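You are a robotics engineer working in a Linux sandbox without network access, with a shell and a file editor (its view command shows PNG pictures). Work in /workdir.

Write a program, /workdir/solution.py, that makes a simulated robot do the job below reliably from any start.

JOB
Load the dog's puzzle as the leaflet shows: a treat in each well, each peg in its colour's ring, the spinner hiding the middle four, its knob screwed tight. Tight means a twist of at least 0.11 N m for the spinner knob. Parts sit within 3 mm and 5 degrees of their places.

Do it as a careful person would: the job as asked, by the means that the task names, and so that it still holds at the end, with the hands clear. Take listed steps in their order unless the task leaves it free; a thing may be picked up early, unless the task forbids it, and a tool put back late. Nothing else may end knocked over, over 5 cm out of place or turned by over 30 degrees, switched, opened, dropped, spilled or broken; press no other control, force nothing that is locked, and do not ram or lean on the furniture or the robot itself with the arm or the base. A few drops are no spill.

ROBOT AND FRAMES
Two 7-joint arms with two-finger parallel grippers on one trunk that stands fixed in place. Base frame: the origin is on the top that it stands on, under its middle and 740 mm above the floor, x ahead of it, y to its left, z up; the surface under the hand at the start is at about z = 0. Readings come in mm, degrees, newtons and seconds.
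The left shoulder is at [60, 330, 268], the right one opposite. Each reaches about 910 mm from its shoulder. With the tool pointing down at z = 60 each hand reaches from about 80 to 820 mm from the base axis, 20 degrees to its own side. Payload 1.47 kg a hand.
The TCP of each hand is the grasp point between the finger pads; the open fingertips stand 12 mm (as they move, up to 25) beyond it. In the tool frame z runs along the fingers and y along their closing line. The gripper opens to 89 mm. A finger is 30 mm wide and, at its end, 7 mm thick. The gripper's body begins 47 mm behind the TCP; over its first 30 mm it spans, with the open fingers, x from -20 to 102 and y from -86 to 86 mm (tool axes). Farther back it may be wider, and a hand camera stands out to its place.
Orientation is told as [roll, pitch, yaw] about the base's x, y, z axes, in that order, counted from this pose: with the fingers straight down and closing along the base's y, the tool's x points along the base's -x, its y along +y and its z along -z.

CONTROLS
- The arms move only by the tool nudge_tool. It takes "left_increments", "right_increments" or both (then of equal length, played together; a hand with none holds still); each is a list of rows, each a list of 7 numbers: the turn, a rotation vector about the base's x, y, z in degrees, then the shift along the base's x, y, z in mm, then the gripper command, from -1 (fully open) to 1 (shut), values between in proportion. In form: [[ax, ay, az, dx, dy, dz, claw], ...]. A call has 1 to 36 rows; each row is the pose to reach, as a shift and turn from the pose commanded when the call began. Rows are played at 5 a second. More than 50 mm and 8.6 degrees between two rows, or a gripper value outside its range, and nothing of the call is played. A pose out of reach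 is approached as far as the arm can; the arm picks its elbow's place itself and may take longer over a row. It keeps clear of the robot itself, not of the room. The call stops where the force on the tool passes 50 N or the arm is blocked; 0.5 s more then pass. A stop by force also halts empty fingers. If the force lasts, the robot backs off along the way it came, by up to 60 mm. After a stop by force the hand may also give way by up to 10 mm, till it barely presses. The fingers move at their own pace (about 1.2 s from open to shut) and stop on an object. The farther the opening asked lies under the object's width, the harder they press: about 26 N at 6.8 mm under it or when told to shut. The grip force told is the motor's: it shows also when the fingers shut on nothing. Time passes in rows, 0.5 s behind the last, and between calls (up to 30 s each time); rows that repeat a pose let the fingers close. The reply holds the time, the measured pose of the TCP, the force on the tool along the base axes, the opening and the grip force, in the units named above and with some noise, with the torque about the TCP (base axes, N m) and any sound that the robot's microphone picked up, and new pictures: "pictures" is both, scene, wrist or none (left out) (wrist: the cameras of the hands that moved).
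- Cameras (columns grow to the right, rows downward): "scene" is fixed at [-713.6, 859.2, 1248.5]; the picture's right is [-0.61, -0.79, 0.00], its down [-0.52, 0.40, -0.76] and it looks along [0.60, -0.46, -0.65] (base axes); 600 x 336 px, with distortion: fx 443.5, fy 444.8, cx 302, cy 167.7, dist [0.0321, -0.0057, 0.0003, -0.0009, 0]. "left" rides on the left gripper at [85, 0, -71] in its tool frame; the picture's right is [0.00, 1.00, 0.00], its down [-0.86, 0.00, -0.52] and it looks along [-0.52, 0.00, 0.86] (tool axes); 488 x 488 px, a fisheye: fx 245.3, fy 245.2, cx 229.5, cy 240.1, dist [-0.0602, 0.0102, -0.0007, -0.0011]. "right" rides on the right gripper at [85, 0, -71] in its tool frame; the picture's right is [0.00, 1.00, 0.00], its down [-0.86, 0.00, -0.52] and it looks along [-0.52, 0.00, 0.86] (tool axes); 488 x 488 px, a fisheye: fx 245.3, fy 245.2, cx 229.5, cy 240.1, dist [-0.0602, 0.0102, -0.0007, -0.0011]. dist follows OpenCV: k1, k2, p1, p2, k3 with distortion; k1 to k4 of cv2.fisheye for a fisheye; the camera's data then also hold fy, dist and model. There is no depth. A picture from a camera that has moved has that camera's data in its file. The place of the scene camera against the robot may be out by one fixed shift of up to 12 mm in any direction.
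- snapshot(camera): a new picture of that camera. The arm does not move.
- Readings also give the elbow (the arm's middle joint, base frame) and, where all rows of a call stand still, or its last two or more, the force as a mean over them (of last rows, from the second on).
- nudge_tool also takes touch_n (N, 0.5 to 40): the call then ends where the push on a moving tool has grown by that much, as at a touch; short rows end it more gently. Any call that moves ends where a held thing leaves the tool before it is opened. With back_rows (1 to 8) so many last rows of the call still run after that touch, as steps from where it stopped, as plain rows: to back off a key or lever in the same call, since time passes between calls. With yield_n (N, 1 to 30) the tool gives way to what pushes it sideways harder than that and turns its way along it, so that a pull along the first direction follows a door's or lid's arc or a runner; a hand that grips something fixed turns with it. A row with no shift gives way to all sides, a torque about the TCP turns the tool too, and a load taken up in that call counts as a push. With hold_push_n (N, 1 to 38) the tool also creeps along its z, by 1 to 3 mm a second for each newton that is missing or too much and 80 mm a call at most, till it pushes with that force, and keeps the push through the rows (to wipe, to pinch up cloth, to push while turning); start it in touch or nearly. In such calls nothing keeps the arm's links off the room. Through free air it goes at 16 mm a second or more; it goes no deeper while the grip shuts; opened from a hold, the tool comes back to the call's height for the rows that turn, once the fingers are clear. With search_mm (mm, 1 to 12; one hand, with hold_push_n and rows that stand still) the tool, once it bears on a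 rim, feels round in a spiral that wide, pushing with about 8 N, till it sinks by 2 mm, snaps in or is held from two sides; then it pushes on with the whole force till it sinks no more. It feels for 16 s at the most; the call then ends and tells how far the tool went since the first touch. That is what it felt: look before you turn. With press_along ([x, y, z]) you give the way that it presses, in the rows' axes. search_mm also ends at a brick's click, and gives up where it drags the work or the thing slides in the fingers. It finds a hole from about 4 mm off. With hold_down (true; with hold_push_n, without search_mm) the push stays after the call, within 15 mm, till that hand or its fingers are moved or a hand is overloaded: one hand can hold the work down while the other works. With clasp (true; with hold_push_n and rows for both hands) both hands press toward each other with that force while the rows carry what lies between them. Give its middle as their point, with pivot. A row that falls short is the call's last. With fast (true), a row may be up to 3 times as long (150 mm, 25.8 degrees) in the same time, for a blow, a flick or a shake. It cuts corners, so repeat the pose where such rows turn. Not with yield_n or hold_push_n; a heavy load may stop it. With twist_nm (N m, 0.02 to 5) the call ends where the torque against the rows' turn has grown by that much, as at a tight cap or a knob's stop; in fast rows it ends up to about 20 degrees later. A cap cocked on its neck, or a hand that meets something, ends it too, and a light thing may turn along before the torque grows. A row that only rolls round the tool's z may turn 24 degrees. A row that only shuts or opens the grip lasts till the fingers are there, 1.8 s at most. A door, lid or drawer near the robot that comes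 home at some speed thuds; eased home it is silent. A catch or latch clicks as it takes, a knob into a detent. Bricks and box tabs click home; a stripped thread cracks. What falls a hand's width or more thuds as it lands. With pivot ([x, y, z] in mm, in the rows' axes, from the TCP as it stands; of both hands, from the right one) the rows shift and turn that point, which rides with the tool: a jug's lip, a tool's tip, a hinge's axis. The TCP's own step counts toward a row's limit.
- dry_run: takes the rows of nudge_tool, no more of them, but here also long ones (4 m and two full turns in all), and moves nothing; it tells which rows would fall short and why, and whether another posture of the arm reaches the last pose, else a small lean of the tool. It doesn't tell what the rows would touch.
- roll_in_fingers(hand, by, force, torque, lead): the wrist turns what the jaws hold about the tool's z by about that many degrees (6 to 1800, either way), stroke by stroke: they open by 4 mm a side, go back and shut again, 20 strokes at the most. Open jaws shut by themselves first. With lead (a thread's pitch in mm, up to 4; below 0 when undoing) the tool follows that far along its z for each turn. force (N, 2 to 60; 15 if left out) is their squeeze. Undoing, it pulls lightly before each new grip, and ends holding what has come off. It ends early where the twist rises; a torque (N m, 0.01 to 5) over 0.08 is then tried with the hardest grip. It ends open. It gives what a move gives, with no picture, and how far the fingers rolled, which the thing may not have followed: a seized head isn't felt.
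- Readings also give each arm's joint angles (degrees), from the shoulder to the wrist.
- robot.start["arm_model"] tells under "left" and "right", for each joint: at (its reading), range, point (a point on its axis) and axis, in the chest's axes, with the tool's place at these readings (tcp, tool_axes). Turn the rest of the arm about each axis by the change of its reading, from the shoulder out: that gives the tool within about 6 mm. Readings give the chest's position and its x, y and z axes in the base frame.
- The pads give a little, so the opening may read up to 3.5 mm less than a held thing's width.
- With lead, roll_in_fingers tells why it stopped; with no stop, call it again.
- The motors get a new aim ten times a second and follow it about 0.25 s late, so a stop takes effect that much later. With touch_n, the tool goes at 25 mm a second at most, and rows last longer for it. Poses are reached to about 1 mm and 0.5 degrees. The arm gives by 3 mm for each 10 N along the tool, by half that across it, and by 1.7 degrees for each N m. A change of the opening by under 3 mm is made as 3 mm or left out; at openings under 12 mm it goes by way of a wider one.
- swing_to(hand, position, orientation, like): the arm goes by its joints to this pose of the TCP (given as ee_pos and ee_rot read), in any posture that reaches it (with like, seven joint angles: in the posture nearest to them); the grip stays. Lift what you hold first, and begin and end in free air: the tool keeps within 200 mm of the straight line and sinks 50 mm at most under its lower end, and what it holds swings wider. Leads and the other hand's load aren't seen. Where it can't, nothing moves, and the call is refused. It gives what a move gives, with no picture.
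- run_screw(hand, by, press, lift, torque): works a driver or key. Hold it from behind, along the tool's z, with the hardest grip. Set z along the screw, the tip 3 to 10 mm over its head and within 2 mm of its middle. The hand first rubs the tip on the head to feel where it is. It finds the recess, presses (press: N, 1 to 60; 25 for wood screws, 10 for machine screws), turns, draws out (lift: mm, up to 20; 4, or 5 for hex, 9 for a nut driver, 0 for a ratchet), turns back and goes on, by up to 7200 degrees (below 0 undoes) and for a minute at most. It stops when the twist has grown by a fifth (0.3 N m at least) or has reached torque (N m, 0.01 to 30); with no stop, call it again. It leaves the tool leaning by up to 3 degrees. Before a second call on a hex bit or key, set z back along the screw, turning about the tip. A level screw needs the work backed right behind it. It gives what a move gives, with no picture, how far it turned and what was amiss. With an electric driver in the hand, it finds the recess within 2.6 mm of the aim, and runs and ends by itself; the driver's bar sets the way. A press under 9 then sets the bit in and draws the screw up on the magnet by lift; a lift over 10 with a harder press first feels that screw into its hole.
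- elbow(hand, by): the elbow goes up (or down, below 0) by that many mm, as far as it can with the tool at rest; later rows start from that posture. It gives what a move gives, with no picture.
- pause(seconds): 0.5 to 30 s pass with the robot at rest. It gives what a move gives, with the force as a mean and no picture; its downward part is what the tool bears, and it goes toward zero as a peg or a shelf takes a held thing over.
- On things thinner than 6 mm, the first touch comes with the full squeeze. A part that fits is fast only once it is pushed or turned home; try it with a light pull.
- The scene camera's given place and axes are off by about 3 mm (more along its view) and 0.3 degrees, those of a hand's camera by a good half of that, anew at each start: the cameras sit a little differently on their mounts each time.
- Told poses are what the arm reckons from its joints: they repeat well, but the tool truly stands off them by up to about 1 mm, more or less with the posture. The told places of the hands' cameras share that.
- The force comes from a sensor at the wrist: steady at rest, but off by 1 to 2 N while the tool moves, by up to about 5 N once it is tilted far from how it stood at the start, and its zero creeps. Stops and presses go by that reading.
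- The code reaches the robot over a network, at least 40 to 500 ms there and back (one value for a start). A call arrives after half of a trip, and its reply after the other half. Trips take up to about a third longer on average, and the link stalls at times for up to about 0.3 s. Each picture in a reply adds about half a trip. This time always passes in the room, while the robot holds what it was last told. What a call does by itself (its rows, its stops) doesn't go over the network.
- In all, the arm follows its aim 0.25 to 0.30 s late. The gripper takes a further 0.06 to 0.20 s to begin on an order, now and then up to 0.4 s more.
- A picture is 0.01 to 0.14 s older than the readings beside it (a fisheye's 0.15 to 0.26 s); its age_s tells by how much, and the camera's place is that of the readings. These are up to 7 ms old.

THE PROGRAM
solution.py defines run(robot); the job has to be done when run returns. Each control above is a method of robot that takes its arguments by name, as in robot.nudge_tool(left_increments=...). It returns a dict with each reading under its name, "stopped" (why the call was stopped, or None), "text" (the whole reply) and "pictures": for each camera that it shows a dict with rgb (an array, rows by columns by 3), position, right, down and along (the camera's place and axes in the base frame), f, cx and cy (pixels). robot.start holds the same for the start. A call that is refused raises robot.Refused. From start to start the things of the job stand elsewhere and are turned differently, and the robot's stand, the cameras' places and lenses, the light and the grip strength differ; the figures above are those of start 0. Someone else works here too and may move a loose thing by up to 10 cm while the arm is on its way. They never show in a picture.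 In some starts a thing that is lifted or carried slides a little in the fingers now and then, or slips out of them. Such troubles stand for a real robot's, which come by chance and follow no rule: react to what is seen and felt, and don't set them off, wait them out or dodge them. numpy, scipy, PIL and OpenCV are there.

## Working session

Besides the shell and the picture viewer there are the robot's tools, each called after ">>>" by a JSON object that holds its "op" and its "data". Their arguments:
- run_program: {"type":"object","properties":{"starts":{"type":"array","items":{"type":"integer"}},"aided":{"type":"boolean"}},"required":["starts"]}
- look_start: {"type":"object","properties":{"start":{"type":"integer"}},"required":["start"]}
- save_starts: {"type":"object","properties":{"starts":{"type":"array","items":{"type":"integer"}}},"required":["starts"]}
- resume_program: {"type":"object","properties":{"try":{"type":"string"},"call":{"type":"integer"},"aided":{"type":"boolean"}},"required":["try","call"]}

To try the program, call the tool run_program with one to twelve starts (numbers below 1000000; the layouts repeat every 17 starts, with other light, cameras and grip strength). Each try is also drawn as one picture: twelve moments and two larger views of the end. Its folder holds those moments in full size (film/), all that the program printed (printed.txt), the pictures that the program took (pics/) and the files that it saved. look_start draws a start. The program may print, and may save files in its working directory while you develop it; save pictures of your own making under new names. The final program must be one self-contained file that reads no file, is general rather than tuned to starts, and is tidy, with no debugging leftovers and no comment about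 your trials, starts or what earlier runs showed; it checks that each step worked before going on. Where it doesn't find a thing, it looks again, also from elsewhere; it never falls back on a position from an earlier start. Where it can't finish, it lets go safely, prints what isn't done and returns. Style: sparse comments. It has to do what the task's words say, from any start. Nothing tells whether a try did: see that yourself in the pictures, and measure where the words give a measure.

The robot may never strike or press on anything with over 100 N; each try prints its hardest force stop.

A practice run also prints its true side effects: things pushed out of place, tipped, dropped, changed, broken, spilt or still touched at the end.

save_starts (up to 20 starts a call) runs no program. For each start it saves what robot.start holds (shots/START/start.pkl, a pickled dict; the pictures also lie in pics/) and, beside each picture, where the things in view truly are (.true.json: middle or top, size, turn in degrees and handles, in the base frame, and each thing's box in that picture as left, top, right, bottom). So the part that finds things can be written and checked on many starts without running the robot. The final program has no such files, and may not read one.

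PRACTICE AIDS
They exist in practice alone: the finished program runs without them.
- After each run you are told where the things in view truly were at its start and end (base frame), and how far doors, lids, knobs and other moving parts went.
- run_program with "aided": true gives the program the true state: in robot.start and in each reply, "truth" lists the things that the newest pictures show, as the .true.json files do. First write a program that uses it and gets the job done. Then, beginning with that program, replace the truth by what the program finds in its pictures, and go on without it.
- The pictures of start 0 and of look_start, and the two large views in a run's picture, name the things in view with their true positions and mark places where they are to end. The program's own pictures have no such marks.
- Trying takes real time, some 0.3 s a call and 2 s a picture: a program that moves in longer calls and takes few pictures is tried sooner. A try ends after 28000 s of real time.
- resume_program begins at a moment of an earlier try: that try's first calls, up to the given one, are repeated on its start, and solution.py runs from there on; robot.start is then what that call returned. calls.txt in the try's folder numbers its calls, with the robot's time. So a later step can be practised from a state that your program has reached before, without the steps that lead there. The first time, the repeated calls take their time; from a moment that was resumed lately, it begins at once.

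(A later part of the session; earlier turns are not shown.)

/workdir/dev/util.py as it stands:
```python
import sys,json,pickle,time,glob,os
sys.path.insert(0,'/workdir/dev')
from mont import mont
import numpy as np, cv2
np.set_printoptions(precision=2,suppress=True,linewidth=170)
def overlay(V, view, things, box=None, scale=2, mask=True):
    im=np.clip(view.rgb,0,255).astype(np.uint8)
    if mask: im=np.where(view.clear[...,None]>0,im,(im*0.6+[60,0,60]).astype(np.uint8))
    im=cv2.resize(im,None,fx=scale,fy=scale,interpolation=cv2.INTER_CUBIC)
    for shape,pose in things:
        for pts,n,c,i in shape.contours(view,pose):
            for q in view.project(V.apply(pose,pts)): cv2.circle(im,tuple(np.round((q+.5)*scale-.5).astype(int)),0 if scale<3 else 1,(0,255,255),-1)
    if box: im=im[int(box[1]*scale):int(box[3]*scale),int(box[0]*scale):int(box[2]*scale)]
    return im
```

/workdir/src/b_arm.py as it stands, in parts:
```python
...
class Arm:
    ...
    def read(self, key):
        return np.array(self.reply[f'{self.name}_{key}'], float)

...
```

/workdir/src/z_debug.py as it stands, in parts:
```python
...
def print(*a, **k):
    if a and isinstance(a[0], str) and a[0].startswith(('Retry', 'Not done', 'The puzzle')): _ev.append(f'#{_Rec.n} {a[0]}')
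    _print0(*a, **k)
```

```bash
cd /workdir; cat src/c_task.py
```

```text
# For each kind of part: its width in the grip, and how far above its foot the fingertips reach down.
GRIPS = {'treat': (26.0, 7.0), 'spinner': (32.0, 10.0), 'knob': (32.5, 4.0), **{colour: (30.5, 27.0) for colour in COLOURS}}
# The (radius, height) of the cylinders that a standing part takes up.
TIERS = {'treat': [(13, 16)], 'knob': [(16, 19)], 'spinner': [(72, 8), (16, 28)], **{colour: [(23, 18), (15, 51)] for colour in COLOURS}}
LOOKOUTS = [(330, 330), (330, 110), (300, 520), (240, 60), (430, 400)]
MIDDLE = np.zeros(2)
THREAD_PITCH = 1.25
TIGHT_NM = 0.2
TRIES = 4


class Puzzle:
    def __init__(self, robot):
        self.robot = robot
        self.arms = [Arm(robot, 'left'), Arm(robot, 'right')]
        self.board = self.colours = None
        self.seen = {kind: [] for kind in GRIPS}
        self.fitted = {}
        self.filled = set()
        # The arm in use, the kind of part that it holds, and that part's pose in the tool's frame.
        self.arm, self.load, self.held = self.arms[0], None, None

    # Seeing

    def carried(self, view):
        return [(SHAPES[self.load], view.tool @ self.held)] if self.load else []

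    def see_board(self, view, focus=None):
        """Measures the board anew in this view; tells whether it was seen."""
        middle_open = 'spinner' not in self.fitted

        def refine(guess):
            others = [(POST, guess), *self.carried(view)] + [(SHAPES[kind], guess @ pose) for kind, pose in self.fitted.items()]
            return fit(board_shape(middle_open), guess, [view], (8, 8, 0.5, 0.1, 0.1, 4), others=others, focus=focus)
        pose, match = (None, 0) if self.board is None else refine(self.board)
        if match < 0.7:
            guess = spot_board(view, middle_open, self.carried(view))
            if guess is not None:
                if self.board is not None and abs(wrap(yaw_of(guess) - yaw_of(self.board))) > 90:
                    guess = guess @ upright((0, 0), 0, 180)
                pose, match = max((pose, match), refine(guess), key=lambda result: result[1])
        if match < 0.55:
            return False
        anchor = np.r_[MIDDLE if focus is None else focus, BOARD_TOP]
        yaw = yaw_of(pose)
        self.board = upright((apply(pose, anchor) - turn('z', yaw) @ anchor)[:2], 0, yaw)
        return True

    def note(self, view):
        """Remembers the loose parts in this view, and gives them."""
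        found = {kind: spot_part(view, kind) for kind in GRIPS if kind not in ('treat', self.load, *self.fitted)}
        treats = spot_treats(view, self.board)
        found['treat'] = [pose for pose in treats if pose[2, 3] != PIT_FLOOR]
        for pose in treats:
            if pose[2, 3] == PIT_FLOOR:
                self.filled.add(min(map(tuple, WELLS), key=lambda well: apart(self.site(well), pose[:2, 3])))
        for kind, poses in found.items():
            for pose in poses:
                self.forget(kind, pose)
                self.seen[kind].append(pose)
        return found

    def forget(self, kind, pose):
        self.seen[kind] = [p for p in self.seen[kind] if apart(p[:2, 3], pose[:2, 3]) > 22]

    def look(self, arm):
        view = arm.view()
        self.see_board(view)
        self.note(view)
        return view

    def survey(self, enough, arms=None):
        """Looks over the table from one place after another until enough() holds."""
        for (x, y), arm in itertools.product(LOOKOUTS, arms or self.arms):
            if enough():
                return
            self.use(arm)
            if arm.travel(arm.lookout(x, y)):
                self.look(arm)

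    def calibrate(self, arm):
        """Finds how the hand's camera sits, by looking at the board from several sides."""
        self.use(arm)
        views = []
        for roll, z in ((40, 190), (100, TRAVEL_Z), (170, TRAVEL_Z), (240, TRAVEL_Z)):
            middle = self.board[:2, 3]
            yaw = arm.yaw_for(middle, roll)
            if arm.travel(np.r_[middle + 25 * heading(yaw), z, yaw, 0]):
                before, view = self.board, arm.view()
                if self.see_board(view):
                    views = views + [view] if apart(before[:2, 3], self.board[:2, 3]) < 9 else [view]
                    self.note(view)
        if len(views) >= 3:
            mount, match = calibrate(views, self.board, 'spinner' not in self.fitted)
            if match > 0.6:
                arm.mount, arm.calibrated = mount, True
                self.colours = self.colours or ring_colours(views, self.board)

    # Choosing stances

    def use(self, arm):
        """Makes this the working arm, with the other one out of the way."""
        self.arm = arm
        for other in self.arms:
            if other is not arm:
                other.park()

    def site(self, spot, z=0.0):
        return apply(self.board, np.r_[spot, z])

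    def columns(self, ignore=None):
        """(x, y, radius, top) of all that stands on the table, but for the board and the part at ignore."""
        parts = [(kind, pose) for kind, poses in self.seen.items() for pose in poses] + \
                [(kind, self.board @ pose) for kind, pose in self.fitted.items()]
        return [(*arm.base, 76, 330) for arm in self.arms] + [(0, 0, 62, 999), (*self.board[:2, 3], 6, POST_TOP)] + \
               [(*pose[:2, 3], radius, pose[2, 3] + top) for kind, pose in parts for radius, top in TIERS[kind]
                if ignore is None or apart(pose[:2, 3], ignore) > 15]

    def crowding(self, stance, opening, ignore=None, over_board=False):
        """A penalty that grows as the hand comes near anything."""
        spheres = gripper_spheres(opening)
        centres, radii = apply(tool_pose(stance), spheres[:, :3]), spheres[:, 3]
        gaps = [np.min(np.hypot(np.maximum(np.hypot(*(centres[:, :2] - (x, y)).T) - radius, 0),
                                np.maximum(centres[:, 2] - top, 0)) - radii) for x, y, radius, top in self.columns(ignore)]
        if not over_board:
            outside = abs(apply(np.linalg.inv(self.board), centres)) - np.r_[BOARD_HALF, BOARD_TOP]
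            gaps.append(np.min(np.linalg.norm(np.maximum(outside, 0), axis=1) - radii))
        # The leaflet leans back behind the parts.
        foot = max(530.0, stance[0] + 45)
        gaps.append(np.min((foot + 0.5 * centres[:, 2] - centres[:, 0]) * 0.89 - radii))
        return float(np.sum(np.maximum(15 - np.array(gaps), 0) ** 2) / 10)

    @staticmethod
    def strain(arm, stance):
        """A penalty for stances at the limits of the arm or far from where it is."""
        reach = [arm.wrist_reach(stance), arm.wrist_reach(at_height(stance, TRAVEL_Z))]
        roll = arm.roll_of(stance)
        return max(0, max(reach) - 615) + max(0, 150 - min(reach)) + 0.3 * max(0, abs(roll - 180) - 145) + \
            0.01 * abs(roll - arm.roll_of(arm.stance()))

    @staticmethod
    def grasp_stance(kind, pose, yaw, tilt):
        width, low = GRIPS[kind]
        low = max(low, 2 + 14 * np.sin(np.radians(tilt)))
        depth = (SHAPES[kind].height - low) / 2
        pad = tool_pose([0, 0, 0, yaw, tilt])[:3, 2] * (fingertip(width) - depth)
        return np.r_[pose[:3, 3] + [0, 0, low + depth] - pad, yaw, tilt]

    @staticmethod
    def snap_yaw(kind, pose, yaw):
        """The nearest yaw at which each pad meets two lobes of the knob."""
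        return yaw + wrap(yaw_of(pose) + 22.5 - yaw, 45) if kind == 'knob' else yaw

    def grasps(self, kind, pose, target):
        """(penalty, arm, stance) for the ways to take a part."""
        xy, options = pose[:2, 3], []
        for arm in self.arms:
            # Near its own foot an arm has to lean the hand, with the camera outward.
            radius = min(apart(xy, arm.base), apart(target, arm.base) + 30)
            tilt = 0.0 if radius > 222 else min(4 + (222 - radius) * 0.19, 27.0)
            detour = 25 * (apart(target, arm.base) > 690) + 10 * (not arm.calibrated) + 0.3 * tilt + \
                0.1 * max(0, -arm.side * xy[1] - 120) + 10 * (kind == 'knob' and tilt > 0)
            for roll in (range(20, 341, 10) if tilt == 0 else range(165, 196, 15)):
                stance = self.grasp_stance(kind, pose, self.snap_yaw(kind, pose, arm.yaw_for(xy, roll)), tilt)
                crowding = self.crowding(stance, GRIPS[kind][0] + 16, xy, pose[2, 3] >= BOARD_TOP)
                options.append((detour + self.strain(arm, stance) + crowding, arm, stance))
        return sorted(options, key=lambda option: option[0])

    def placing_stance(self, point, yaw):
        """The stance at which the held part stands upright with its foot at this point."""
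        tilt = np.degrees(np.arctan2(-self.held[0, 2], -self.held[2, 2]))
        return np.r_[point - tool_pose([0, 0, 0, yaw, tilt])[:3, :3] @ self.held[:3, 3], yaw, tilt]

    def fitting_stance(self, spot, z, yaw):
        """The same for a place on the board; for the spinner, at the nearest yaw that lays its leaves over the wells."""
        if self.load == 'spinner':
            yaw += wrap(yaw_of(self.board) - yaw_of(tool_pose(self.placing_stance(np.zeros(3), yaw)) @ self.held), 90)
        return self.placing_stance(self.site(spot, z), yaw)

    def approach(self, options):
        """Travels to above the best of these stances that its arm can reach, and gives it."""
        tried = []
        for _, arm, stance in sorted(options, key=lambda option: option[0]):
            if len(tried) >= 12:
                break
            if any(a is arm and abs(yaw - stance[3]) < 19 for a, yaw in tried):
                continue
            tried.append((arm, stance[3]))
            self.use(arm)
            arm.raise_elbow()
            path = arm.route(stance)
            arrived = arm.can_reach(path + line(path[-1], stance)) and arm.travel(stance)
            self.check_grip()
            if arrived:
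                return stance
        raise Trouble('out of reach')

    # Taking a part

    def pick(self, kind, target):
        """Takes a part of this kind and lifts it."""
        self.survey(lambda: self.seen[kind])
        if not self.seen[kind]:
            raise Trouble('not found')
        pose = self.seen[kind][-1]
        if kind == 'treat':
            pose = max(self.seen[kind], key=lambda p: min(apart(p[:2, 3], arm.base) for arm in self.arms) + 99 * p[2, 3])
        shape, (width, low) = SHAPES[kind], GRIPS[kind]
        for _ in range(4):
            options = self.grasps(kind, pose, target)
            if not options[0][1].calibrated:
                self.calibrate(options[0][1])
            for arm in self.arms:
                arm.asked_opening = width + 24
            self.forget(kind, pose)
            stance = self.approach(options)
            far = self.arm.view()
            found = self.note(far)[kind]
            if not found:
                raise Trouble('not where it was')
            expected, pose = pose, min(found, key=lambda p: apart(p[:2, 3], pose[:2, 3]))
            if apart(expected[:2, 3], pose[:2, 3]) < 15:
                break
        else:
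            raise Trouble('it keeps moving')
        arm, spin = self.arm, 20 * (kind in SYMMETRY)
        stance = self.grasp_stance(kind, pose, stance[3], stance[4])
        rise = shape.height - low + 12
        if not (arm.move(at_height(stance, max(stance[2] + rise, 90))) and arm.move(at_height(stance, stance[2] + rise), 5, touch_n=6)):
            raise Trouble('the hand met something')
        near = arm.view()
        self.forget(kind, pose)
        if kind == 'treat':
            pose = fit(shape, pose, [far, near], (5, 5, 5, 0, 0, 0))[0]
            pose[2, 3] = min((0.0, TRAY_FLOOR, BOARD_TOP), key=lambda z: abs(z - pose[2, 3]))
        pose, match = fit(shape, pose, [near], (5, 5, 0, 0, 0, spin))
        if match < 0.5:
            raise Trouble('not where it was')
        stance = self.grasp_stance(kind, pose, self.snap_yaw(kind, pose, stance[3]), stance[4])
        arm.asked_opening = width + 14
        arm.play(line(arm.stance(), at_height(stance, stance[2] + rise - 4), 5) + line(at_height(stance, stance[2] + rise - 4), stance, 5),
                 touch_n=5)
        if arm.stance()[2] > stance[2] + 2.5:
            raise Trouble('the fingers met something')
        arm.grip(0)
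        self.load, self.held = kind, np.linalg.inv(arm.tool()) @ pose
        self.held[1, 3] = 0
        self.check_grip()
        arm.rise()

    def check_grip(self):
        if self.load and abs(self.arm.read('opening') - GRIPS[self.load][0] + 1.7) > 5:
            self.load = None
            raise Trouble('it is not in the fingers')

    def see_held(self):
        """Measures anew how the part lies in the fingers, and gives the view."""
        self.check_grip()
        view, shape = self.arm.view(), SHAPES[self.load]
        frame, grip = turn('z', self.arm.stance()[3]), (0, 0, (shape.height + GRIPS[self.load][1]) / 2)
        spin = 5 * (self.load in SYMMETRY)
        pose, match = fit(shape, view.tool @ self.held, [view], (3, 0.5, 0, 0, 0, spin), (5, 3, 2), frame=frame)
        slid, better = fit(shape, view.tool @ self.held, [view], (6, 0.5, 6, 0, 12, spin), (12, 8, 5, 3, 2), frame=frame, pivot=grip)
        self.held = np.linalg.inv(view.tool) @ (slid if better > match + 0.12 else pose)
        return view

    def foot(self):
        return (self.arm.tool() @ self.held)[2, 3]

    def let_go(self):
        self.arm.grip(GRIPS[self.load][0] + 12)
        self.load = None
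        self.arm.rise()

    def set_down(self, target):
        """Stands the held part on a bare spot, from where an upright hand can take it to the target."""
        arm, kind = self.arm, self.load
        radius, columns = TIERS[kind][0][0], np.array(self.columns())

        def awkwardness(arm, xy):
            return max(0, abs(apart(xy, arm.base) - 450) - 190)

        def penalty(xy):
            room = min(np.min(np.hypot(*(columns[:, :2] - xy).T) - columns[:, 2]), 520 - xy[0],
                       np.max(abs(apply(np.linalg.inv(self.board), [*xy, 0])[:2]) - BOARD_HALF)) - radius
            return 3 * max(0, 45 - room) + awkwardness(arm, xy) + 0.03 * apart(xy, arm.stance()) + \
                min(awkwardness(a, xy) + awkwardness(a, target) for a in self.arms)
        spots = sorted(map(np.array, itertools.product(range(160, 481, 20), range(-560, 561, 20))), key=penalty)
        for _ in range(8):
            xy = spots[0]
            spots = [spot for spot in spots if apart(spot, xy) > 70]
            stances = [self.placing_stance(np.r_[xy, 0], arm.yaw_for(xy, roll)) for roll in range(20, 341, 20)]
            stance = self.approach([(self.strain(arm, s) + self.crowding(s, GRIPS[kind][0] + 12), arm, s) for s in stances])
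            view = self.see_held()
            pixels = view.project(lathe([(r, 0) for r in np.linspace(5, radius + 22, 6)], xy))
            visible = view.sample(view.clear * (1 - view.cover(self.carried(view), 4)), pixels) > 0.99
            if np.sum(visible & (view.sample(view.mask('bare'), pixels) < 0.5)) > 0.06 * visible.sum():
                continue
            arm.move(self.placing_stance(np.r_[xy, -3], stance[3]), 5, touch_n=3)
            self.check_grip()
            if self.foot() < 6:
                self.seen[kind].append(upright(xy, 0, yaw_of(arm.tool() @ self.held)))
                return self.let_go()
            arm.rise()
        raise Trouble('no free spot')

    # Putting a part in its place

    def bring(self, kind, spot, hover, seat):
        """Fetches a part, and centres it with its foot at the height hover over its place on the board."""
        if not self.load:
            self.pick(kind, self.site(spot))
        arm = self.arm
        if apart(self.site(spot), arm.base) > 700 or kind == 'knob' and lean_of(self.held) < 177:
            self.set_down(self.site(spot))
            self.pick(kind, self.site(spot))
            arm = self.arm
        for _ in range(4):
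            point, options = self.site(spot), []
            for roll in range(20, 341, 10):
                stance = self.fitting_stance(spot, seat, arm.yaw_for(point, roll))
                blind = 0.03 * apart(apply(tool_pose(stance), [85, 0, -71]), self.board[:2, 3])
                unwound = 0.1 * abs(roll - 180 - 140 * arm.side) * (kind == 'knob')
                options.append((self.strain(arm, stance) + self.crowding(stance, GRIPS[kind][0] + 12, point, True) + blind + unwound,
                                arm, stance))
            self.approach(options)
            if not self.see_board(self.see_held()):
                self.survey(lambda: self.see_board(arm.view()), [arm])
            elif apart(point, self.site(spot)) < 15:
                return self.align(spot, hover)
        raise Trouble('the board keeps moving')

    def align(self, spot, z):
        """Centres the part over its place with its foot at this height, by what the camera sees of both."""
        arm = self.arm
        for _ in range(4):
            stance = self.fitting_stance(spot, z, arm.stance()[3])
            arm.play(line(arm.stance(), stance, 20) + [stance])
            if not self.see_board(self.see_held(), spot):
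                raise Trouble('the board is not in sight')
            miss = self.fitting_stance(spot, z, arm.stance()[3]) - arm.stance()
            if np.linalg.norm(miss[:3]) < 2.5 and np.linalg.norm(miss[3:]) < 3:
                return
            if np.linalg.norm(miss[:2]) > 15:
                break
        raise Trouble('it does not come over its place')

    def lower(self, spot, z, force):
        """Lowers the part straight into its place, until its foot is at this height or it touches."""
        arm = self.arm
        goal = self.fitting_stance(spot, z, arm.stance()[3])
        arm.play([at_height(goal, arm.stance()[2])] + line(at_height(goal, arm.stance()[2]), goal, 3), touch_n=force)
        self.check_grip()

    def insert(self, spot, mouth, seat):
        """Lowers the part to its seat, and feels for the way in if it bears on the rim."""
        for search in (False, True, False, True):
            self.lower(spot, seat - 3, 4)
            if search and self.foot() > seat + 2:
                self.arm.play([self.arm.stance()] * 3, hold_push_n=8, search_mm=3, press_along=[0, 0, -1])
                self.check_grip()
            if self.foot() < seat + 2:
                return
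            self.arm.move(at_height(self.arm.stance(), self.arm.stance()[2] + mouth + 4 - self.foot()), 10)
            self.align(spot, mouth + 4)
        raise Trouble('it does not go in')

    def put_treat(self, well):
        if tuple(well) in self.filled:
            return
        self.bring('treat', well, BOARD_TOP + 6, BOARD_TOP - 6)
        tips = apply(self.arm.aim, [(x, 0, fingertip(24)) for x in (-14, 14)])[:, 2].min()
        self.lower(well, self.foot() - (tips - BOARD_TOP - 0.5), 2)
        self.let_go()
        self.look(self.arm)
        if tuple(well) not in self.filled:
            raise Trouble('the treat is not in its well')

    def measure(self, view, kind):
        """A fitted part's pose on the board, as this view shows it, or None."""
        others = [(SHAPES[other], self.board @ pose) for other, pose in self.fitted.items()
                  if other != kind and (kind == 'spinner' or other != 'spinner')]
        spread = (0.3, 0.3, 4, 0.3, 0.3, 15 * (kind in SYMMETRY))
        pose, match = fit(SHAPES[kind], self.board @ self.fitted[kind], [view], spread, others=others)
        return np.linalg.inv(self.board) @ pose if match > 0.25 else None

    def put_on(self, kind, spot, mouth, seat):
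        self.bring(kind, spot, mouth + 6, seat)
        self.insert(spot, mouth, seat)
        self.fitted[kind] = upright(spot, seat)
        self.seen[kind] = []
        self.let_go()
        pose = self.measure(self.look(self.arm), kind)
        if pose is None or abs(pose[2, 3] - seat) > 4:
            del self.fitted[kind]
            raise Trouble('it is not seated')

    def put_peg(self, colour):
        self.put_on(colour, CORNER_WELLS[self.colours.index(colour)], BOARD_TOP, LEDGE)

    def put_knob(self):
        self.bring('knob', MIDDLE, POST_TOP + 5, POST_SHOULDER)
        self.insert(MIDDLE, POST_TOP, POST_TOP - 3)
        arm = self.arm
        sweep = min(300.0, 160 + arm.side * (arm.roll_of(arm.stance()) - 180))
        arm.play(line(arm.stance(), arm.stance() - [0, 0, 0, sweep, 0], swing=12), hold_push_n=4, twist_nm=0.1)
        self.check_grip()
        self.fitted['knob'] = upright(MIDDLE, POST_SHOULDER)
        self.seen['knob'] = []
        for _ in range(5):
            arm.take(self.robot.roll_in_fingers(hand=arm.name, by=1800, force=15, torque=TIGHT_NM, lead=THREAD_PITCH))
            if arm.reply['stopped'] and self.knob_is_tight():
                break
        else:
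            raise Trouble('it does not get tight')
        self.let_go()
        view = self.look(arm)
        self.measure(view, 'knob')
        self.measure(view, 'spinner')

    def knob_is_tight(self):
        """Turns the knob on, degree by degree, to read how hard it resists."""
        arm = self.arm
        arm.grip(0)
        for _ in range(20):
            arm.play([arm.stance() - [0, 0, 0, 1.5, 0]] * 2)
            if arm.read('ft_torque')[2] >= TIGHT_NM:
                return True
        return False

    # The job

    def recover(self, keep_load):
        """Gets the hand clear after a failed step, and looks at what lies below it."""
        if self.load:
            self.arm.rise()
            self.check_grip()
            if not keep_load:
                self.set_down(self.site(MIDDLE))
        else:
            self.arm.grip(max(self.arm.asked_opening, 45.0))
            self.arm.rise()
            self.look(self.arm)

    def attempt(self, step, *arguments):
        for count in range(TRIES):
            try:
                if count:
                    self.recover(keep_load=count % 2)
                step(*arguments)
                return True
            except (Trouble, self.robot.Refused) as trouble:
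                print(f'Retrying: {trouble}')
        return False

    def work(self):
        """Does the steps in their order; gives the names of those that are left undone."""
        for arm in self.arms:
            self.look(arm)
        self.survey(lambda: self.board is not None and len(self.seen['treat']) >= 6 and all(self.seen.values()))
        steps = [('a treat in a middle well', self.put_treat, well) for well in MIDDLE_WELLS] + \
                [('the spinner', self.put_on, 'spinner', MIDDLE, POST_TOP, BOARD_TOP), ('the knob', self.put_knob)] + \
                [('a treat in a corner well', self.put_treat, well) for well in CORNER_WELLS] + \
                [(f'the {colour} peg', self.put_peg, colour) for colour in COLOURS]
        while steps and self.board is not None and self.attempt(*steps[0][1:]):
            steps.pop(0)
        return [step[0] for step in steps]


def run(robot):
    puzzle = Puzzle(robot)
    undone = puzzle.work()
    for arm in puzzle.arms:
        arm.park()
    print('Not done: ' + ', '.join(undone) if undone else 'The puzzle is loaded.')
```

View /workdir/runs/009_start12/film.png

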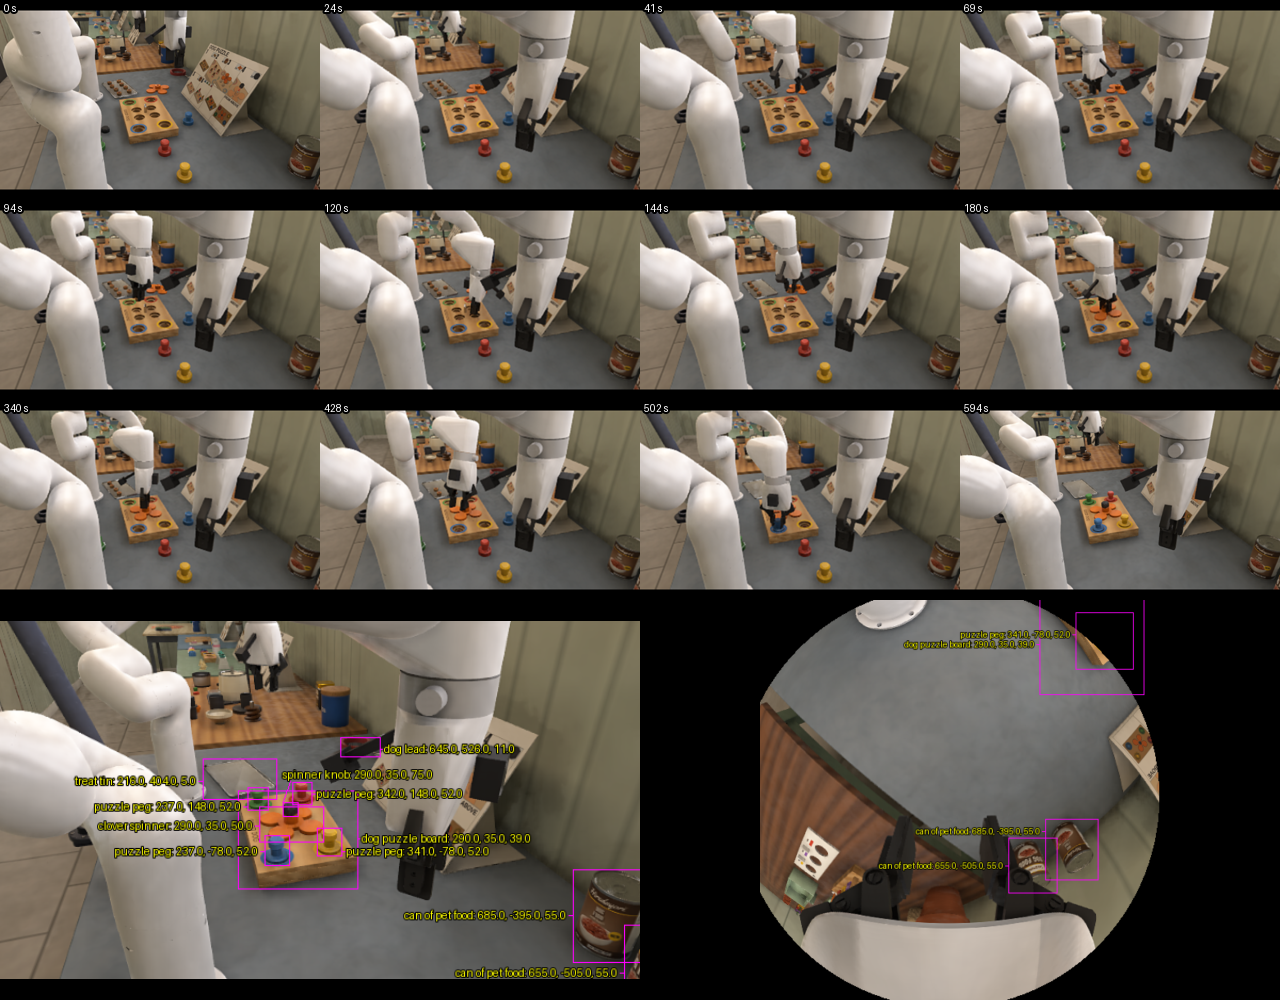

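```bash
cd /workdir; grep -n "spinner\|put_knob\|knob_is" runs/009_start12/printed.txt | cut -c1-260 | head -80; cat dev/show.py dev/lp.py
```

```text
118:   fit pick spinner [431.6  334.79   0.  ] yaw 62.3 lean 0.0 d[3.16 1.84 0.  ] m0.06
126:   fit pick spinner [411.07 271.98   0.  ] yaw 62.3 lean 0.0 d[-0.74 -0.26  0.  ] m0.86
131:   fit see_held spinner [288.74  36.36 110.4 ] yaw 0.2 lean 0.1 d[-0.85  1.08  0.  ] m0.91
132:   fit see_held spinner [288.66  36.37 110.72] yaw 0.2 lean 0.3 d[-0.91  1.12  0.32] m0.91
135:   fit see_held spinner [289.87  37.51  83.4 ] yaw 0.2 lean 0.1 d[-0.13 -0.1   0.  ] m0.90
136:   fit see_held spinner [289.79  37.51  83.75] yaw 0.3 lean 0.2 d[-0.21 -0.06  0.35] m0.90
142:   fit measure spinner [290.48  36.45  35.91] yaw 97.1 lean 0.1 d[ 0.31 -0.23 -0.09] m0.81
143:#132 t187.8 l travel<approach<pick<bring<put_knob  p[118.1, -4.8, 145.3] r[-0.4, 0.0, 144.9] F[0.2, 0.1, 0.1] T-0.01 w56.0/0.0 J3=28.3 
144:#134 t189.2 l move<pick<bring<put_knob  p[116.0, -6.8, 90.4] r[-0.1, -0.2, 144.9] F[0.0, 0.0, -0.1] T-0.01 w56.0/0.1 J3=31.3 
145:#135 t191.2 l move<pick<bring<put_knob {'touch_n': 6} p[115.6, -6.3, 55.3] r[0.0, -0.1, 144.9] F[0.1, 0.5, 0.0] T-0.01 w56.0/0.0 J3=32.9 
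147:#137 t193.7 l pick<bring<put_knob {'touch_n': 5} p[116.3, -6.8, 28.2] r[0.0, -0.2, 128.6] F[-0.1, 0.6, -0.5] T-0.01 w46.1/0.0 J3=31.7 
148:#138 t195.4 l grip<pick<bring<put_knob  p[116.4, -7.0, 28.2] r[0.0, -0.1, 128.6] F[-0.1, 0.7, 0.2] T0.0 w31.3/27.8 J3=31.7 
149:#139 t197.1 l move<rise<pick<bring<put_knob  p[115.6, -6.0, 145.1] r[0.0, -0.2, 128.6] F[0.0, 0.2, -0.2] T-0.02 w31.3/28.1 J3=26.6 
150:#141 t202.5 l travel<approach<bring<put_knob  p[290.6, 36.6, 145.1] r[-0.1, 0.1, -91.9] F[0.1, 0.1, -0.2] T-0.01 w31.3/27.7 J3=35.2 
154:#143 t204.0 l align<bring<put_knob  p[289.7, 34.6, 110.6] r[-0.1, 0.1, -92.0] F[-0.1, 0.6, 0.0] T-0.01 w31.3/28.3 J3=37.1 
158:#145 t206.2 l lower<insert<put_knob {'touch_n': 4} p[289.8, 35.2, 100.6] r[0.0, 0.1, -92.0] F[0.2, 0.6, 0.6] T-0.01 w31.3/28.1 J3=37.5 stopped in row 5 (left hand): the force on the tool changed by as much as was asked; the c
159:#146 t212.1 l put_knob {'hold_push_n': 4, 'twist_nm': 0.1} p[290.1, 35.5, 99.6] r[0.2, -0.1, -31.9] F[-1.2, 2.1, 5.1] T0.0 w31.3/28.2 J3=16.0 
160:#147 t274.3 l put_knob<<module> {'by': 1800, 'force': 15, 'torque': 0.2, 'lead': 1.25} p[290.1, 35.6, 96.5] r[-0.5, 0.8, -22.3] F[0.2, 0.6, 0.0] T-0.01 w46.1/0.0 J3=14.7  fingers rolled: 890.0 strokes: 6
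161:#148 t339.5 l put_knob<<module> {'by': 1800, 'force': 15, 'torque': 0.2, 'lead': 1.25} p[289.9, 35.6, 92.8] r[-0.2, 0.5, -23.2] F[-0.2, 0.4, 0.2] T-0.01 w46.7/0.1 J3=16.4  fingers rolled: 900.0 strokes: 6
162:#149 t363.8 l put_knob<<module> {'by': 1800, 'force': 15, 'torque': 0.2, 'lead': 1.25} p[289.9, 35.7, 92.3] r[0.7, 0.3, 78.4] F[-0.1, 0.6, 0.0] T-0.01 w46.7/0.0 J3=21.9 the twist at the wrist rose to the torque asked for fingers rolled: 64.0 strokes: 3
163:#150 t365.4 l grip<knob_is_tight<put_knob  p[289.8, 35.8, 92.3] r[0.2, 0.3, 78.4] F[-0.2, 0.1, 0.6] T-0.02 w31.6/28.2 J3=22.0 
164:#151 t366.4 l knob_is_tight<put_knob  p[289.8, 35.8, 92.3] r[0.2, 0.3, 77.7] F[-0.2, 0.3, 0.1] T0.19 w31.6/28.1 J3=22.0 
165:#152 t367.5 l knob_is_tight<put_knob  p[289.7, 35.8, 92.3] r[0.1, 0.3, 76.0] F[0.4, -0.1, 0.4] T0.18 w31.6/28.1 J3=21.9 
166:#153 t368.6 l knob_is_tight<put_knob  p[289.7, 35.8, 92.3] r[0.2, 0.3, 74.5] F[0.3, 0.1, 0.5] T0.17 w31.6/27.7 J3=21.8 
167:#154 t369.6 l knob_is_tight<put_knob  p[289.8, 36.0, 92.3] r[0.1, 0.3, 73.5] F[0.1, 0.2, 0.0] T0.48 w31.6/28.1 J3=21.8 
168:#155 t371.1 l grip<let_go<put_knob  p[289.7, 36.0, 92.2] r[0.1, 0.3, 72.5] F[0.4, 0.6, -0.1] T-0.02 w44.7/0.0 J3=21.7 
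169:#156 t372.3 l move<rise<let_go<put_knob  p[290.2, 35.8, 145.5] r[0.0, 0.4, 72.5] F[-0.2, 0.4, 0.1] T-0.02 w44.7/0.1 J3=20.7 
172:   fit measure spinner [290.22  36.74  35.27] yaw 96.8 lean 0.1 d[ 0.56 -0.18 -0.73] m0.86
"""usage: show.py run call call ... -> /tmp/m.png"""
from lp import *
S=snaps(sys.argv[1]); ns=[min(S,key=lambda k:abs(k-int(a))) for a in sys.argv[2:]]
ims=[]
for n in ns:
    im=np.array(Image.open(S[n]).convert('RGB')); cv2.putText(im,f'#{n}',(4,18),0,.6,(255,255,0),2); ims.append(im)
mont(ims,min(len(ims),3 if len(ims)<7 else 4),'/tmp/m.png',1 if len(ims)>2 else 1.6)
from util import *
sys.path.insert(0,'/workdir/src'); import a_vision as V
from PIL import Image
CAM=np.array([[0,1,0],[-0.8555,0,-0.5178],[-0.5178,0,0.8555]])
def view_of(path, mount=np.zeros(6), opening=40., V=V):
    J=json.load(open(path.replace('.png','.json')))
    J['rgb']=np.array(Image.open(path).convert('RGB'))
    A=np.array([J['right'],J['down'],J['along']]); u,_,vt=np.linalg.svd(A.T@CAM); R=u@vt
    tool=V.pose_of(np.array(J['position'])-R@[85,0,-71],R)
    return V.View(J,np.array(mount,float),tool,opening)
def snaps(run):
    """call number -> picture path"""
    calls=[l.split() for l in open(f'/workdir/runs/{run}/calls.txt')]
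    ns=[int(c[0]) for c in calls if c[-1]=='snapshot']
    ps=[p for p in sorted(glob.glob(f'/workdir/runs/{run}/pics/*.png'),key=lambda p:int(os.path.basename(p).split('_')[0])) if not os.path.basename(p).startswith('000')]
    assert len(ns)==len(ps),(len(ns),len(ps))
    return dict(zip(ns,ps))
```

```bash
cd /workdir; sed -n 112,143p runs/009_start12/printed.txt | cut -c1-260; for r in runs/009_*; do echo $r; grep -B1 "measure spinner" $r/printed.txt | grep "fit" | awk '{print $2,$3,$(NF-7),$(NF-6),$(NF-5),$(NF-4)}' | tr '\n' ';' | cut -c1-10 >/dev/null;  grep -B3 "measure spinner" $r/printed.txt | grep -E "see_board|measure spinner" | sed -E 's/.*fit (\w+) (\w+) .*yaw ([-0-9.]+).*/\2 \3/' | tr '\n' ';'; echo; done
```

```text
#101 t149.1 l grip<let_go<put_treat  p[320.5, 65.1, 63.1] r[0.0, -8.3, 55.4] F[0.3, 0.3, 0.0] T-0.01 w37.7/0.1 J3=1.2 
#102 t150.6 l move<rise<let_go<put_treat  p[320.2, 65.5, 144.8] r[0.0, -8.2, 55.4] F[-0.1, 0.2, -0.2] T-0.02 w37.7/0.1 J3=1.9 
   fit refine board [289.37  36.17   0.37] yaw 90.1 lean 0.0 d[-0.13 -0.39  0.37] m0.98
#105 t154.3 l travel<approach<pick<bring<put_on  p[433.1, 344.7, 145.2] r[-0.1, 0.0, 102.2] F[-0.5, 0.3, 0.2] T-0.01 w55.7/0.1 J3=-27.6 
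#107 t155.7 l move<pick<bring<put_on  p[428.4, 333.0, 90.5] r[-0.1, -0.1, 102.1] F[0.1, 0.3, -0.1] T0.0 w55.7/0.1 J3=-27.8 
#108 t157.6 l move<pick<bring<put_on {'touch_n': 6} p[428.0, 332.7, 64.2] r[-0.1, -0.1, 102.1] F[-0.2, 0.4, 0.1] T0.0 w55.7/0.1 J3=-27.9 
   fit pick spinner [431.6  334.79   0.  ] yaw 62.3 lean 0.0 d[3.16 1.84 0.  ] m0.06
Retrying: not where it was
#110 t158.9 l grip<recover  p[428.1, 332.8, 64.5] r[-0.1, 0.0, 102.1] F[-0.3, 0.3, 0.1] T0.0 w55.7/0.0 J3=-27.9 
#111 t160.3 l move<rise<recover  p[427.8, 332.6, 144.8] r[-0.2, 0.0, 102.1] F[0.3, 0.5, 0.4] T-0.01 w55.7/0.0 J3=-25.6 
   fit refine board [290.17  35.72   0.05] yaw 90.2 lean 0.0 d[ 0.81 -0.43  0.05] m1.00
#114 t162.4 l travel<approach<pick<bring<put_on  p[411.8, 271.2, 144.9] r[-0.2, 0.0, 90.3] F[0.0, 0.3, -0.1] T-0.01 w55.7/0.0 J3=-20.7 
#116 t163.8 l move<pick<bring<put_on  p[411.8, 272.2, 90.6] r[-0.1, 0.0, 90.4] F[0.1, 0.4, 0.4] T-0.01 w55.7/0.1 J3=-22.1 
#117 t165.6 l move<pick<bring<put_on {'touch_n': 6} p[411.3, 272.6, 63.6] r[0.0, 0.0, 90.5] F[-0.3, 0.1, -0.1] T0.0 w55.7/0.1 J3=-22.4 
   fit pick spinner [411.07 271.98   0.  ] yaw 62.3 lean 0.0 d[-0.74 -0.26  0.  ] m0.86
#119 t167.9 l pick<bring<put_on {'touch_n': 5} p[411.0, 272.0, 34.1] r[0.0, 0.0, 90.5] F[-0.2, 0.3, -0.1] T-0.01 w45.5/0.0 J3=-21.8 
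#120 t169.4 l grip<pick<bring<put_on  p[411.0, 272.0, 34.3] r[0.0, 0.0, 90.4] F[0.0, 0.5, 0.1] T-0.03 w30.4/27.7 J3=-21.8 
#121 t171.0 l move<rise<pick<bring<put_on  p[410.5, 272.4, 144.9] r[0.0, 0.0, 90.5] F[0.2, 0.4, -0.8] T-0.01 w30.4/27.4 J3=-23.4 
#123 t174.3 l travel<approach<bring<put_on  p[290.1, 35.8, 144.7] r[0.1, 0.1, 28.4] F[0.0, 0.3, -0.9] T-0.02 w30.4/28.4 J3=-6.3 
   fit see_held spinner [288.74  36.36 110.4 ] yaw 0.2 lean 0.1 d[-0.85  1.08  0.  ] m0.91
   fit see_held spinner [288.66  36.37 110.72] yaw 0.2 lean 0.3 d[-0.91  1.12  0.32] m0.91
   fit refine board [289.95  37.17  -0.09] yaw 90.2 lean 0.0 d[-0.22  1.45 -0.09] m0.99
#125 t175.8 l align<bring<put_on  p[291.3, 37.1, 117.7] r[0.1, 0.1, 28.4] F[0.0, 0.5, -0.5] T0.0 w30.4/28.3 J3=-6.5 
   fit see_held spinner [289.87  37.51  83.4 ] yaw 0.2 lean 0.1 d[-0.13 -0.1   0.  ] m0.90
   fit see_held spinner [289.79  37.51  83.75] yaw 0.3 lean 0.2 d[-0.21 -0.06  0.35] m0.90
   fit refine board [289.82  36.88   0.1 ] yaw 90.1 lean 0.0 d[-0.12 -0.27  0.1 ] m0.95
#127 t180.5 l lower<insert<put_on {'touch_n': 4} p[291.7, 36.0, 70.4] r[0.1, 0.1, 28.4] F[-0.2, 0.4, 0.2] T0.0 w29.6/28.1 J3=-6.2 stopped in row 18 (left hand): the force on the tool changed by as much as was asked; the 
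#128 t181.6 l grip<let_go<put_on  p[291.7, 35.9, 70.4] r[0.1, 0.1, 28.4] F[-0.1, 0.0, 0.1] T-0.01 w44.1/0.0 J3=-6.2 
#129 t182.8 l move<rise<let_go<put_on  p[291.7, 36.7, 145.7] r[0.0, 0.1, 28.4] F[-0.2, 0.1, 0.1] T-0.01 w44.1/0.1 J3=-5.4 
   fit refine board [290.17  36.71   0.09] yaw 90.1 lean 0.1 d[ 0.35 -0.16  0.09] m1.00
   fit measure spinner [290.48  36.45  35.91] yaw 97.1 lean 0.1 d[ 0.31 -0.23 -0.09] m0.81
#132 t187.8 l travel<approach<pick<bring<put_knob  p[118.1, -4.8, 145.3] r[-0.4, 0.0, 144.9] F[0.2, 0.1, 0.1] T-0.01 w56.0/0.0 J3=28.3 
runs/009_start10
spinner 89.6;spinner 89.4;
runs/009_start11
spinner -90.9;spinner -91.1;
runs/009_start12
spinner 97.1;spinner 96.8;
runs/009_start13
spinner 87.3;spinner 86.9;
runs/009_start15
spinner -13.7;spinner -13.9;
runs/009_start2
spinner 14.6;spinner 14.5;
runs/009_start3
spinner 15.8;spinner 15.6;
runs/009_start4
spinner 171.4;spinner 171.1;
runs/009_start5
spinner 175.5;spinner 175.4;
runs/009_start6
spinner 79.9;spinner 80.0;
runs/009_start7
spinner -19.5;spinner -19.5;
runs/009_start8
spinner 10.1;spinner 10.0;
```

```bash
cd /workdir; cat > dev/t20.py <<'E'
import re,glob
for r in sorted(glob.glob('/workdir/runs/00[689]_*')):
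    L=open(r+'/printed.txt').read().split('\n')
    for i,l in enumerate(L):
        if 'fit pick spinner' in l and 'grip<pick' in L[i+2]:
            y=float(re.search(r'yaw (\S+)',l)[1]); g=L[i+2]
            gy=float(re.search(r'r\[\S+ \S+ (\S+)\]',g)[1]); w=re.search(r' w(\S+)/',g)[1]
            out=[f'{(gy-y)%90:.1f} w{w}']
            hy=None;by=None
            for m in L[i+3:i+40]:
                if 'r[' in m: 
                    gy=float(re.search(r'r\[\S+ \S+ (\S+)\]',m)[1]); w=re.search(r' w(\S+)/',m)[1]
                    if 'lower' in m: out.append('low w'+w)
                if 'see_held spinner' in m: hy=float(re.search(r'yaw (\S+)',m)[1]); 
                if 'refine board' in m:
                    by=float(re.search(r'yaw (\S+)',m)[1])
                    if hy is not None: out.append(f'held {(gy-hy)%90:.1f} w{w}'); hy=None
                if 'measure spinner' in m:
                    sy=float(re.search(r'yaw (\S+)',m)[1]); out.append(f'end {(gy-sy)%90:.1f} err {(sy-by+45)%90-45:.1f}'); break
            print(r[-12:],*out,sep=' | ')
E
python3 dev/t20.py; grep -n "Retry" runs/009_start11/printed.txt runs/009_start15/printed.txt
```

```text
s/008_start0 | 58.9 w30.7 | held 59.0 w30.7 | held 59.0 w30.7 | low w30.7 | end 59.5 err -0.9
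s/008_start1 | 2.4 w32.1 | held 2.4 w32.1 | held 2.5 w32.1 | low w32.1 | end 2.5 err -0.2
/008_start14 | 36.5 w31.6 | held 36.5 w31.6 | held 36.3 w31.6 | low w31.6 | end 36.2 err -0.1
/009_start10 | 12.7 w31.3 | held 12.8 w31.3 | held 12.9 w31.3 | low w31.3 | end 13.3 err -0.3
/009_start11 | 57.4 w31.2 | held 1.6 w32.0 | held 1.3 w32.0 | low w32.0 | held 1.3 w32.0 | held 1.3 w32.0 | low w32.0
/009_start11 | 1.4 w32.0 | held 1.6 w32.0 | held 1.3 w32.0 | low w32.0 | held 1.3 w32.0 | held 1.3 w32.0 | low w32.0 | end 1.2 err 0.0
/009_start12 | 28.1 w30.4 | held 28.2 w30.4 | held 28.1 w30.4 | low w29.6 | end 21.3 err 7.0
/009_start13 | 44.4 w31.9 | held 44.3 w31.9 | held 44.4 w31.9 | low w31.9 | end 44.0 err 0.4
/009_start15 | 26.3 w29.7 | held 23.5 w29.7 | held 23.7 w29.7 | low w29.7 | held 23.5 w29.7 | low w29.7 | end 23.4 err 0.0
s/009_start2 | 6.1 w31.7 | held 6.1 w31.7 | held 6.1 w31.7 | low w31.7 | end 6.2 err -0.1
s/009_start3 | 45.5 w32.0 | held 45.3 w32.0 | held 45.4 w32.0 | low w32.0 | end 45.5 err -0.1
s/009_start4 | 75.9 w30.8 | held 75.7 w30.8 | held 75.7 w30.8 | low w30.8 | end 75.3 err 0.6
s/009_start5 | 86.4 w32.0 | held 86.3 w32.0 | held 86.3 w32.0 | low w32.0 | end 86.3 err 0.2
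s/009_start6 | 36.4 w31.6 | held 36.3 w31.6 | held 36.5 w31.6 | low w31.6 | end 36.2 err 0.2
s/009_start7 | 3.8 w32.1 | held 3.7 w32.1 | held 3.8 w32.1 | low w32.1 | end 4.0 err -0.2
s/009_start8 | 40.7 w32.0 | held 40.6 w32.0 | held 40.6 w32.0 | low w32.0 | end 40.5 err 0.2
runs/009_start11/printed.txt:32:Retrying: not where it was
runs/009_start11/printed.txt:127:Retrying: it is not in the fingers
runs/009_start11/printed.txt:309:Retrying: it is not in the fingers
runs/009_start11/printed.txt:382:#29 Retrying: not where it was
runs/009_start11/printed.txt:383:#118 Retrying: it is not in the fingers
runs/009_start11/printed.txt:384:#283 Retrying: it is not in the fingers
```

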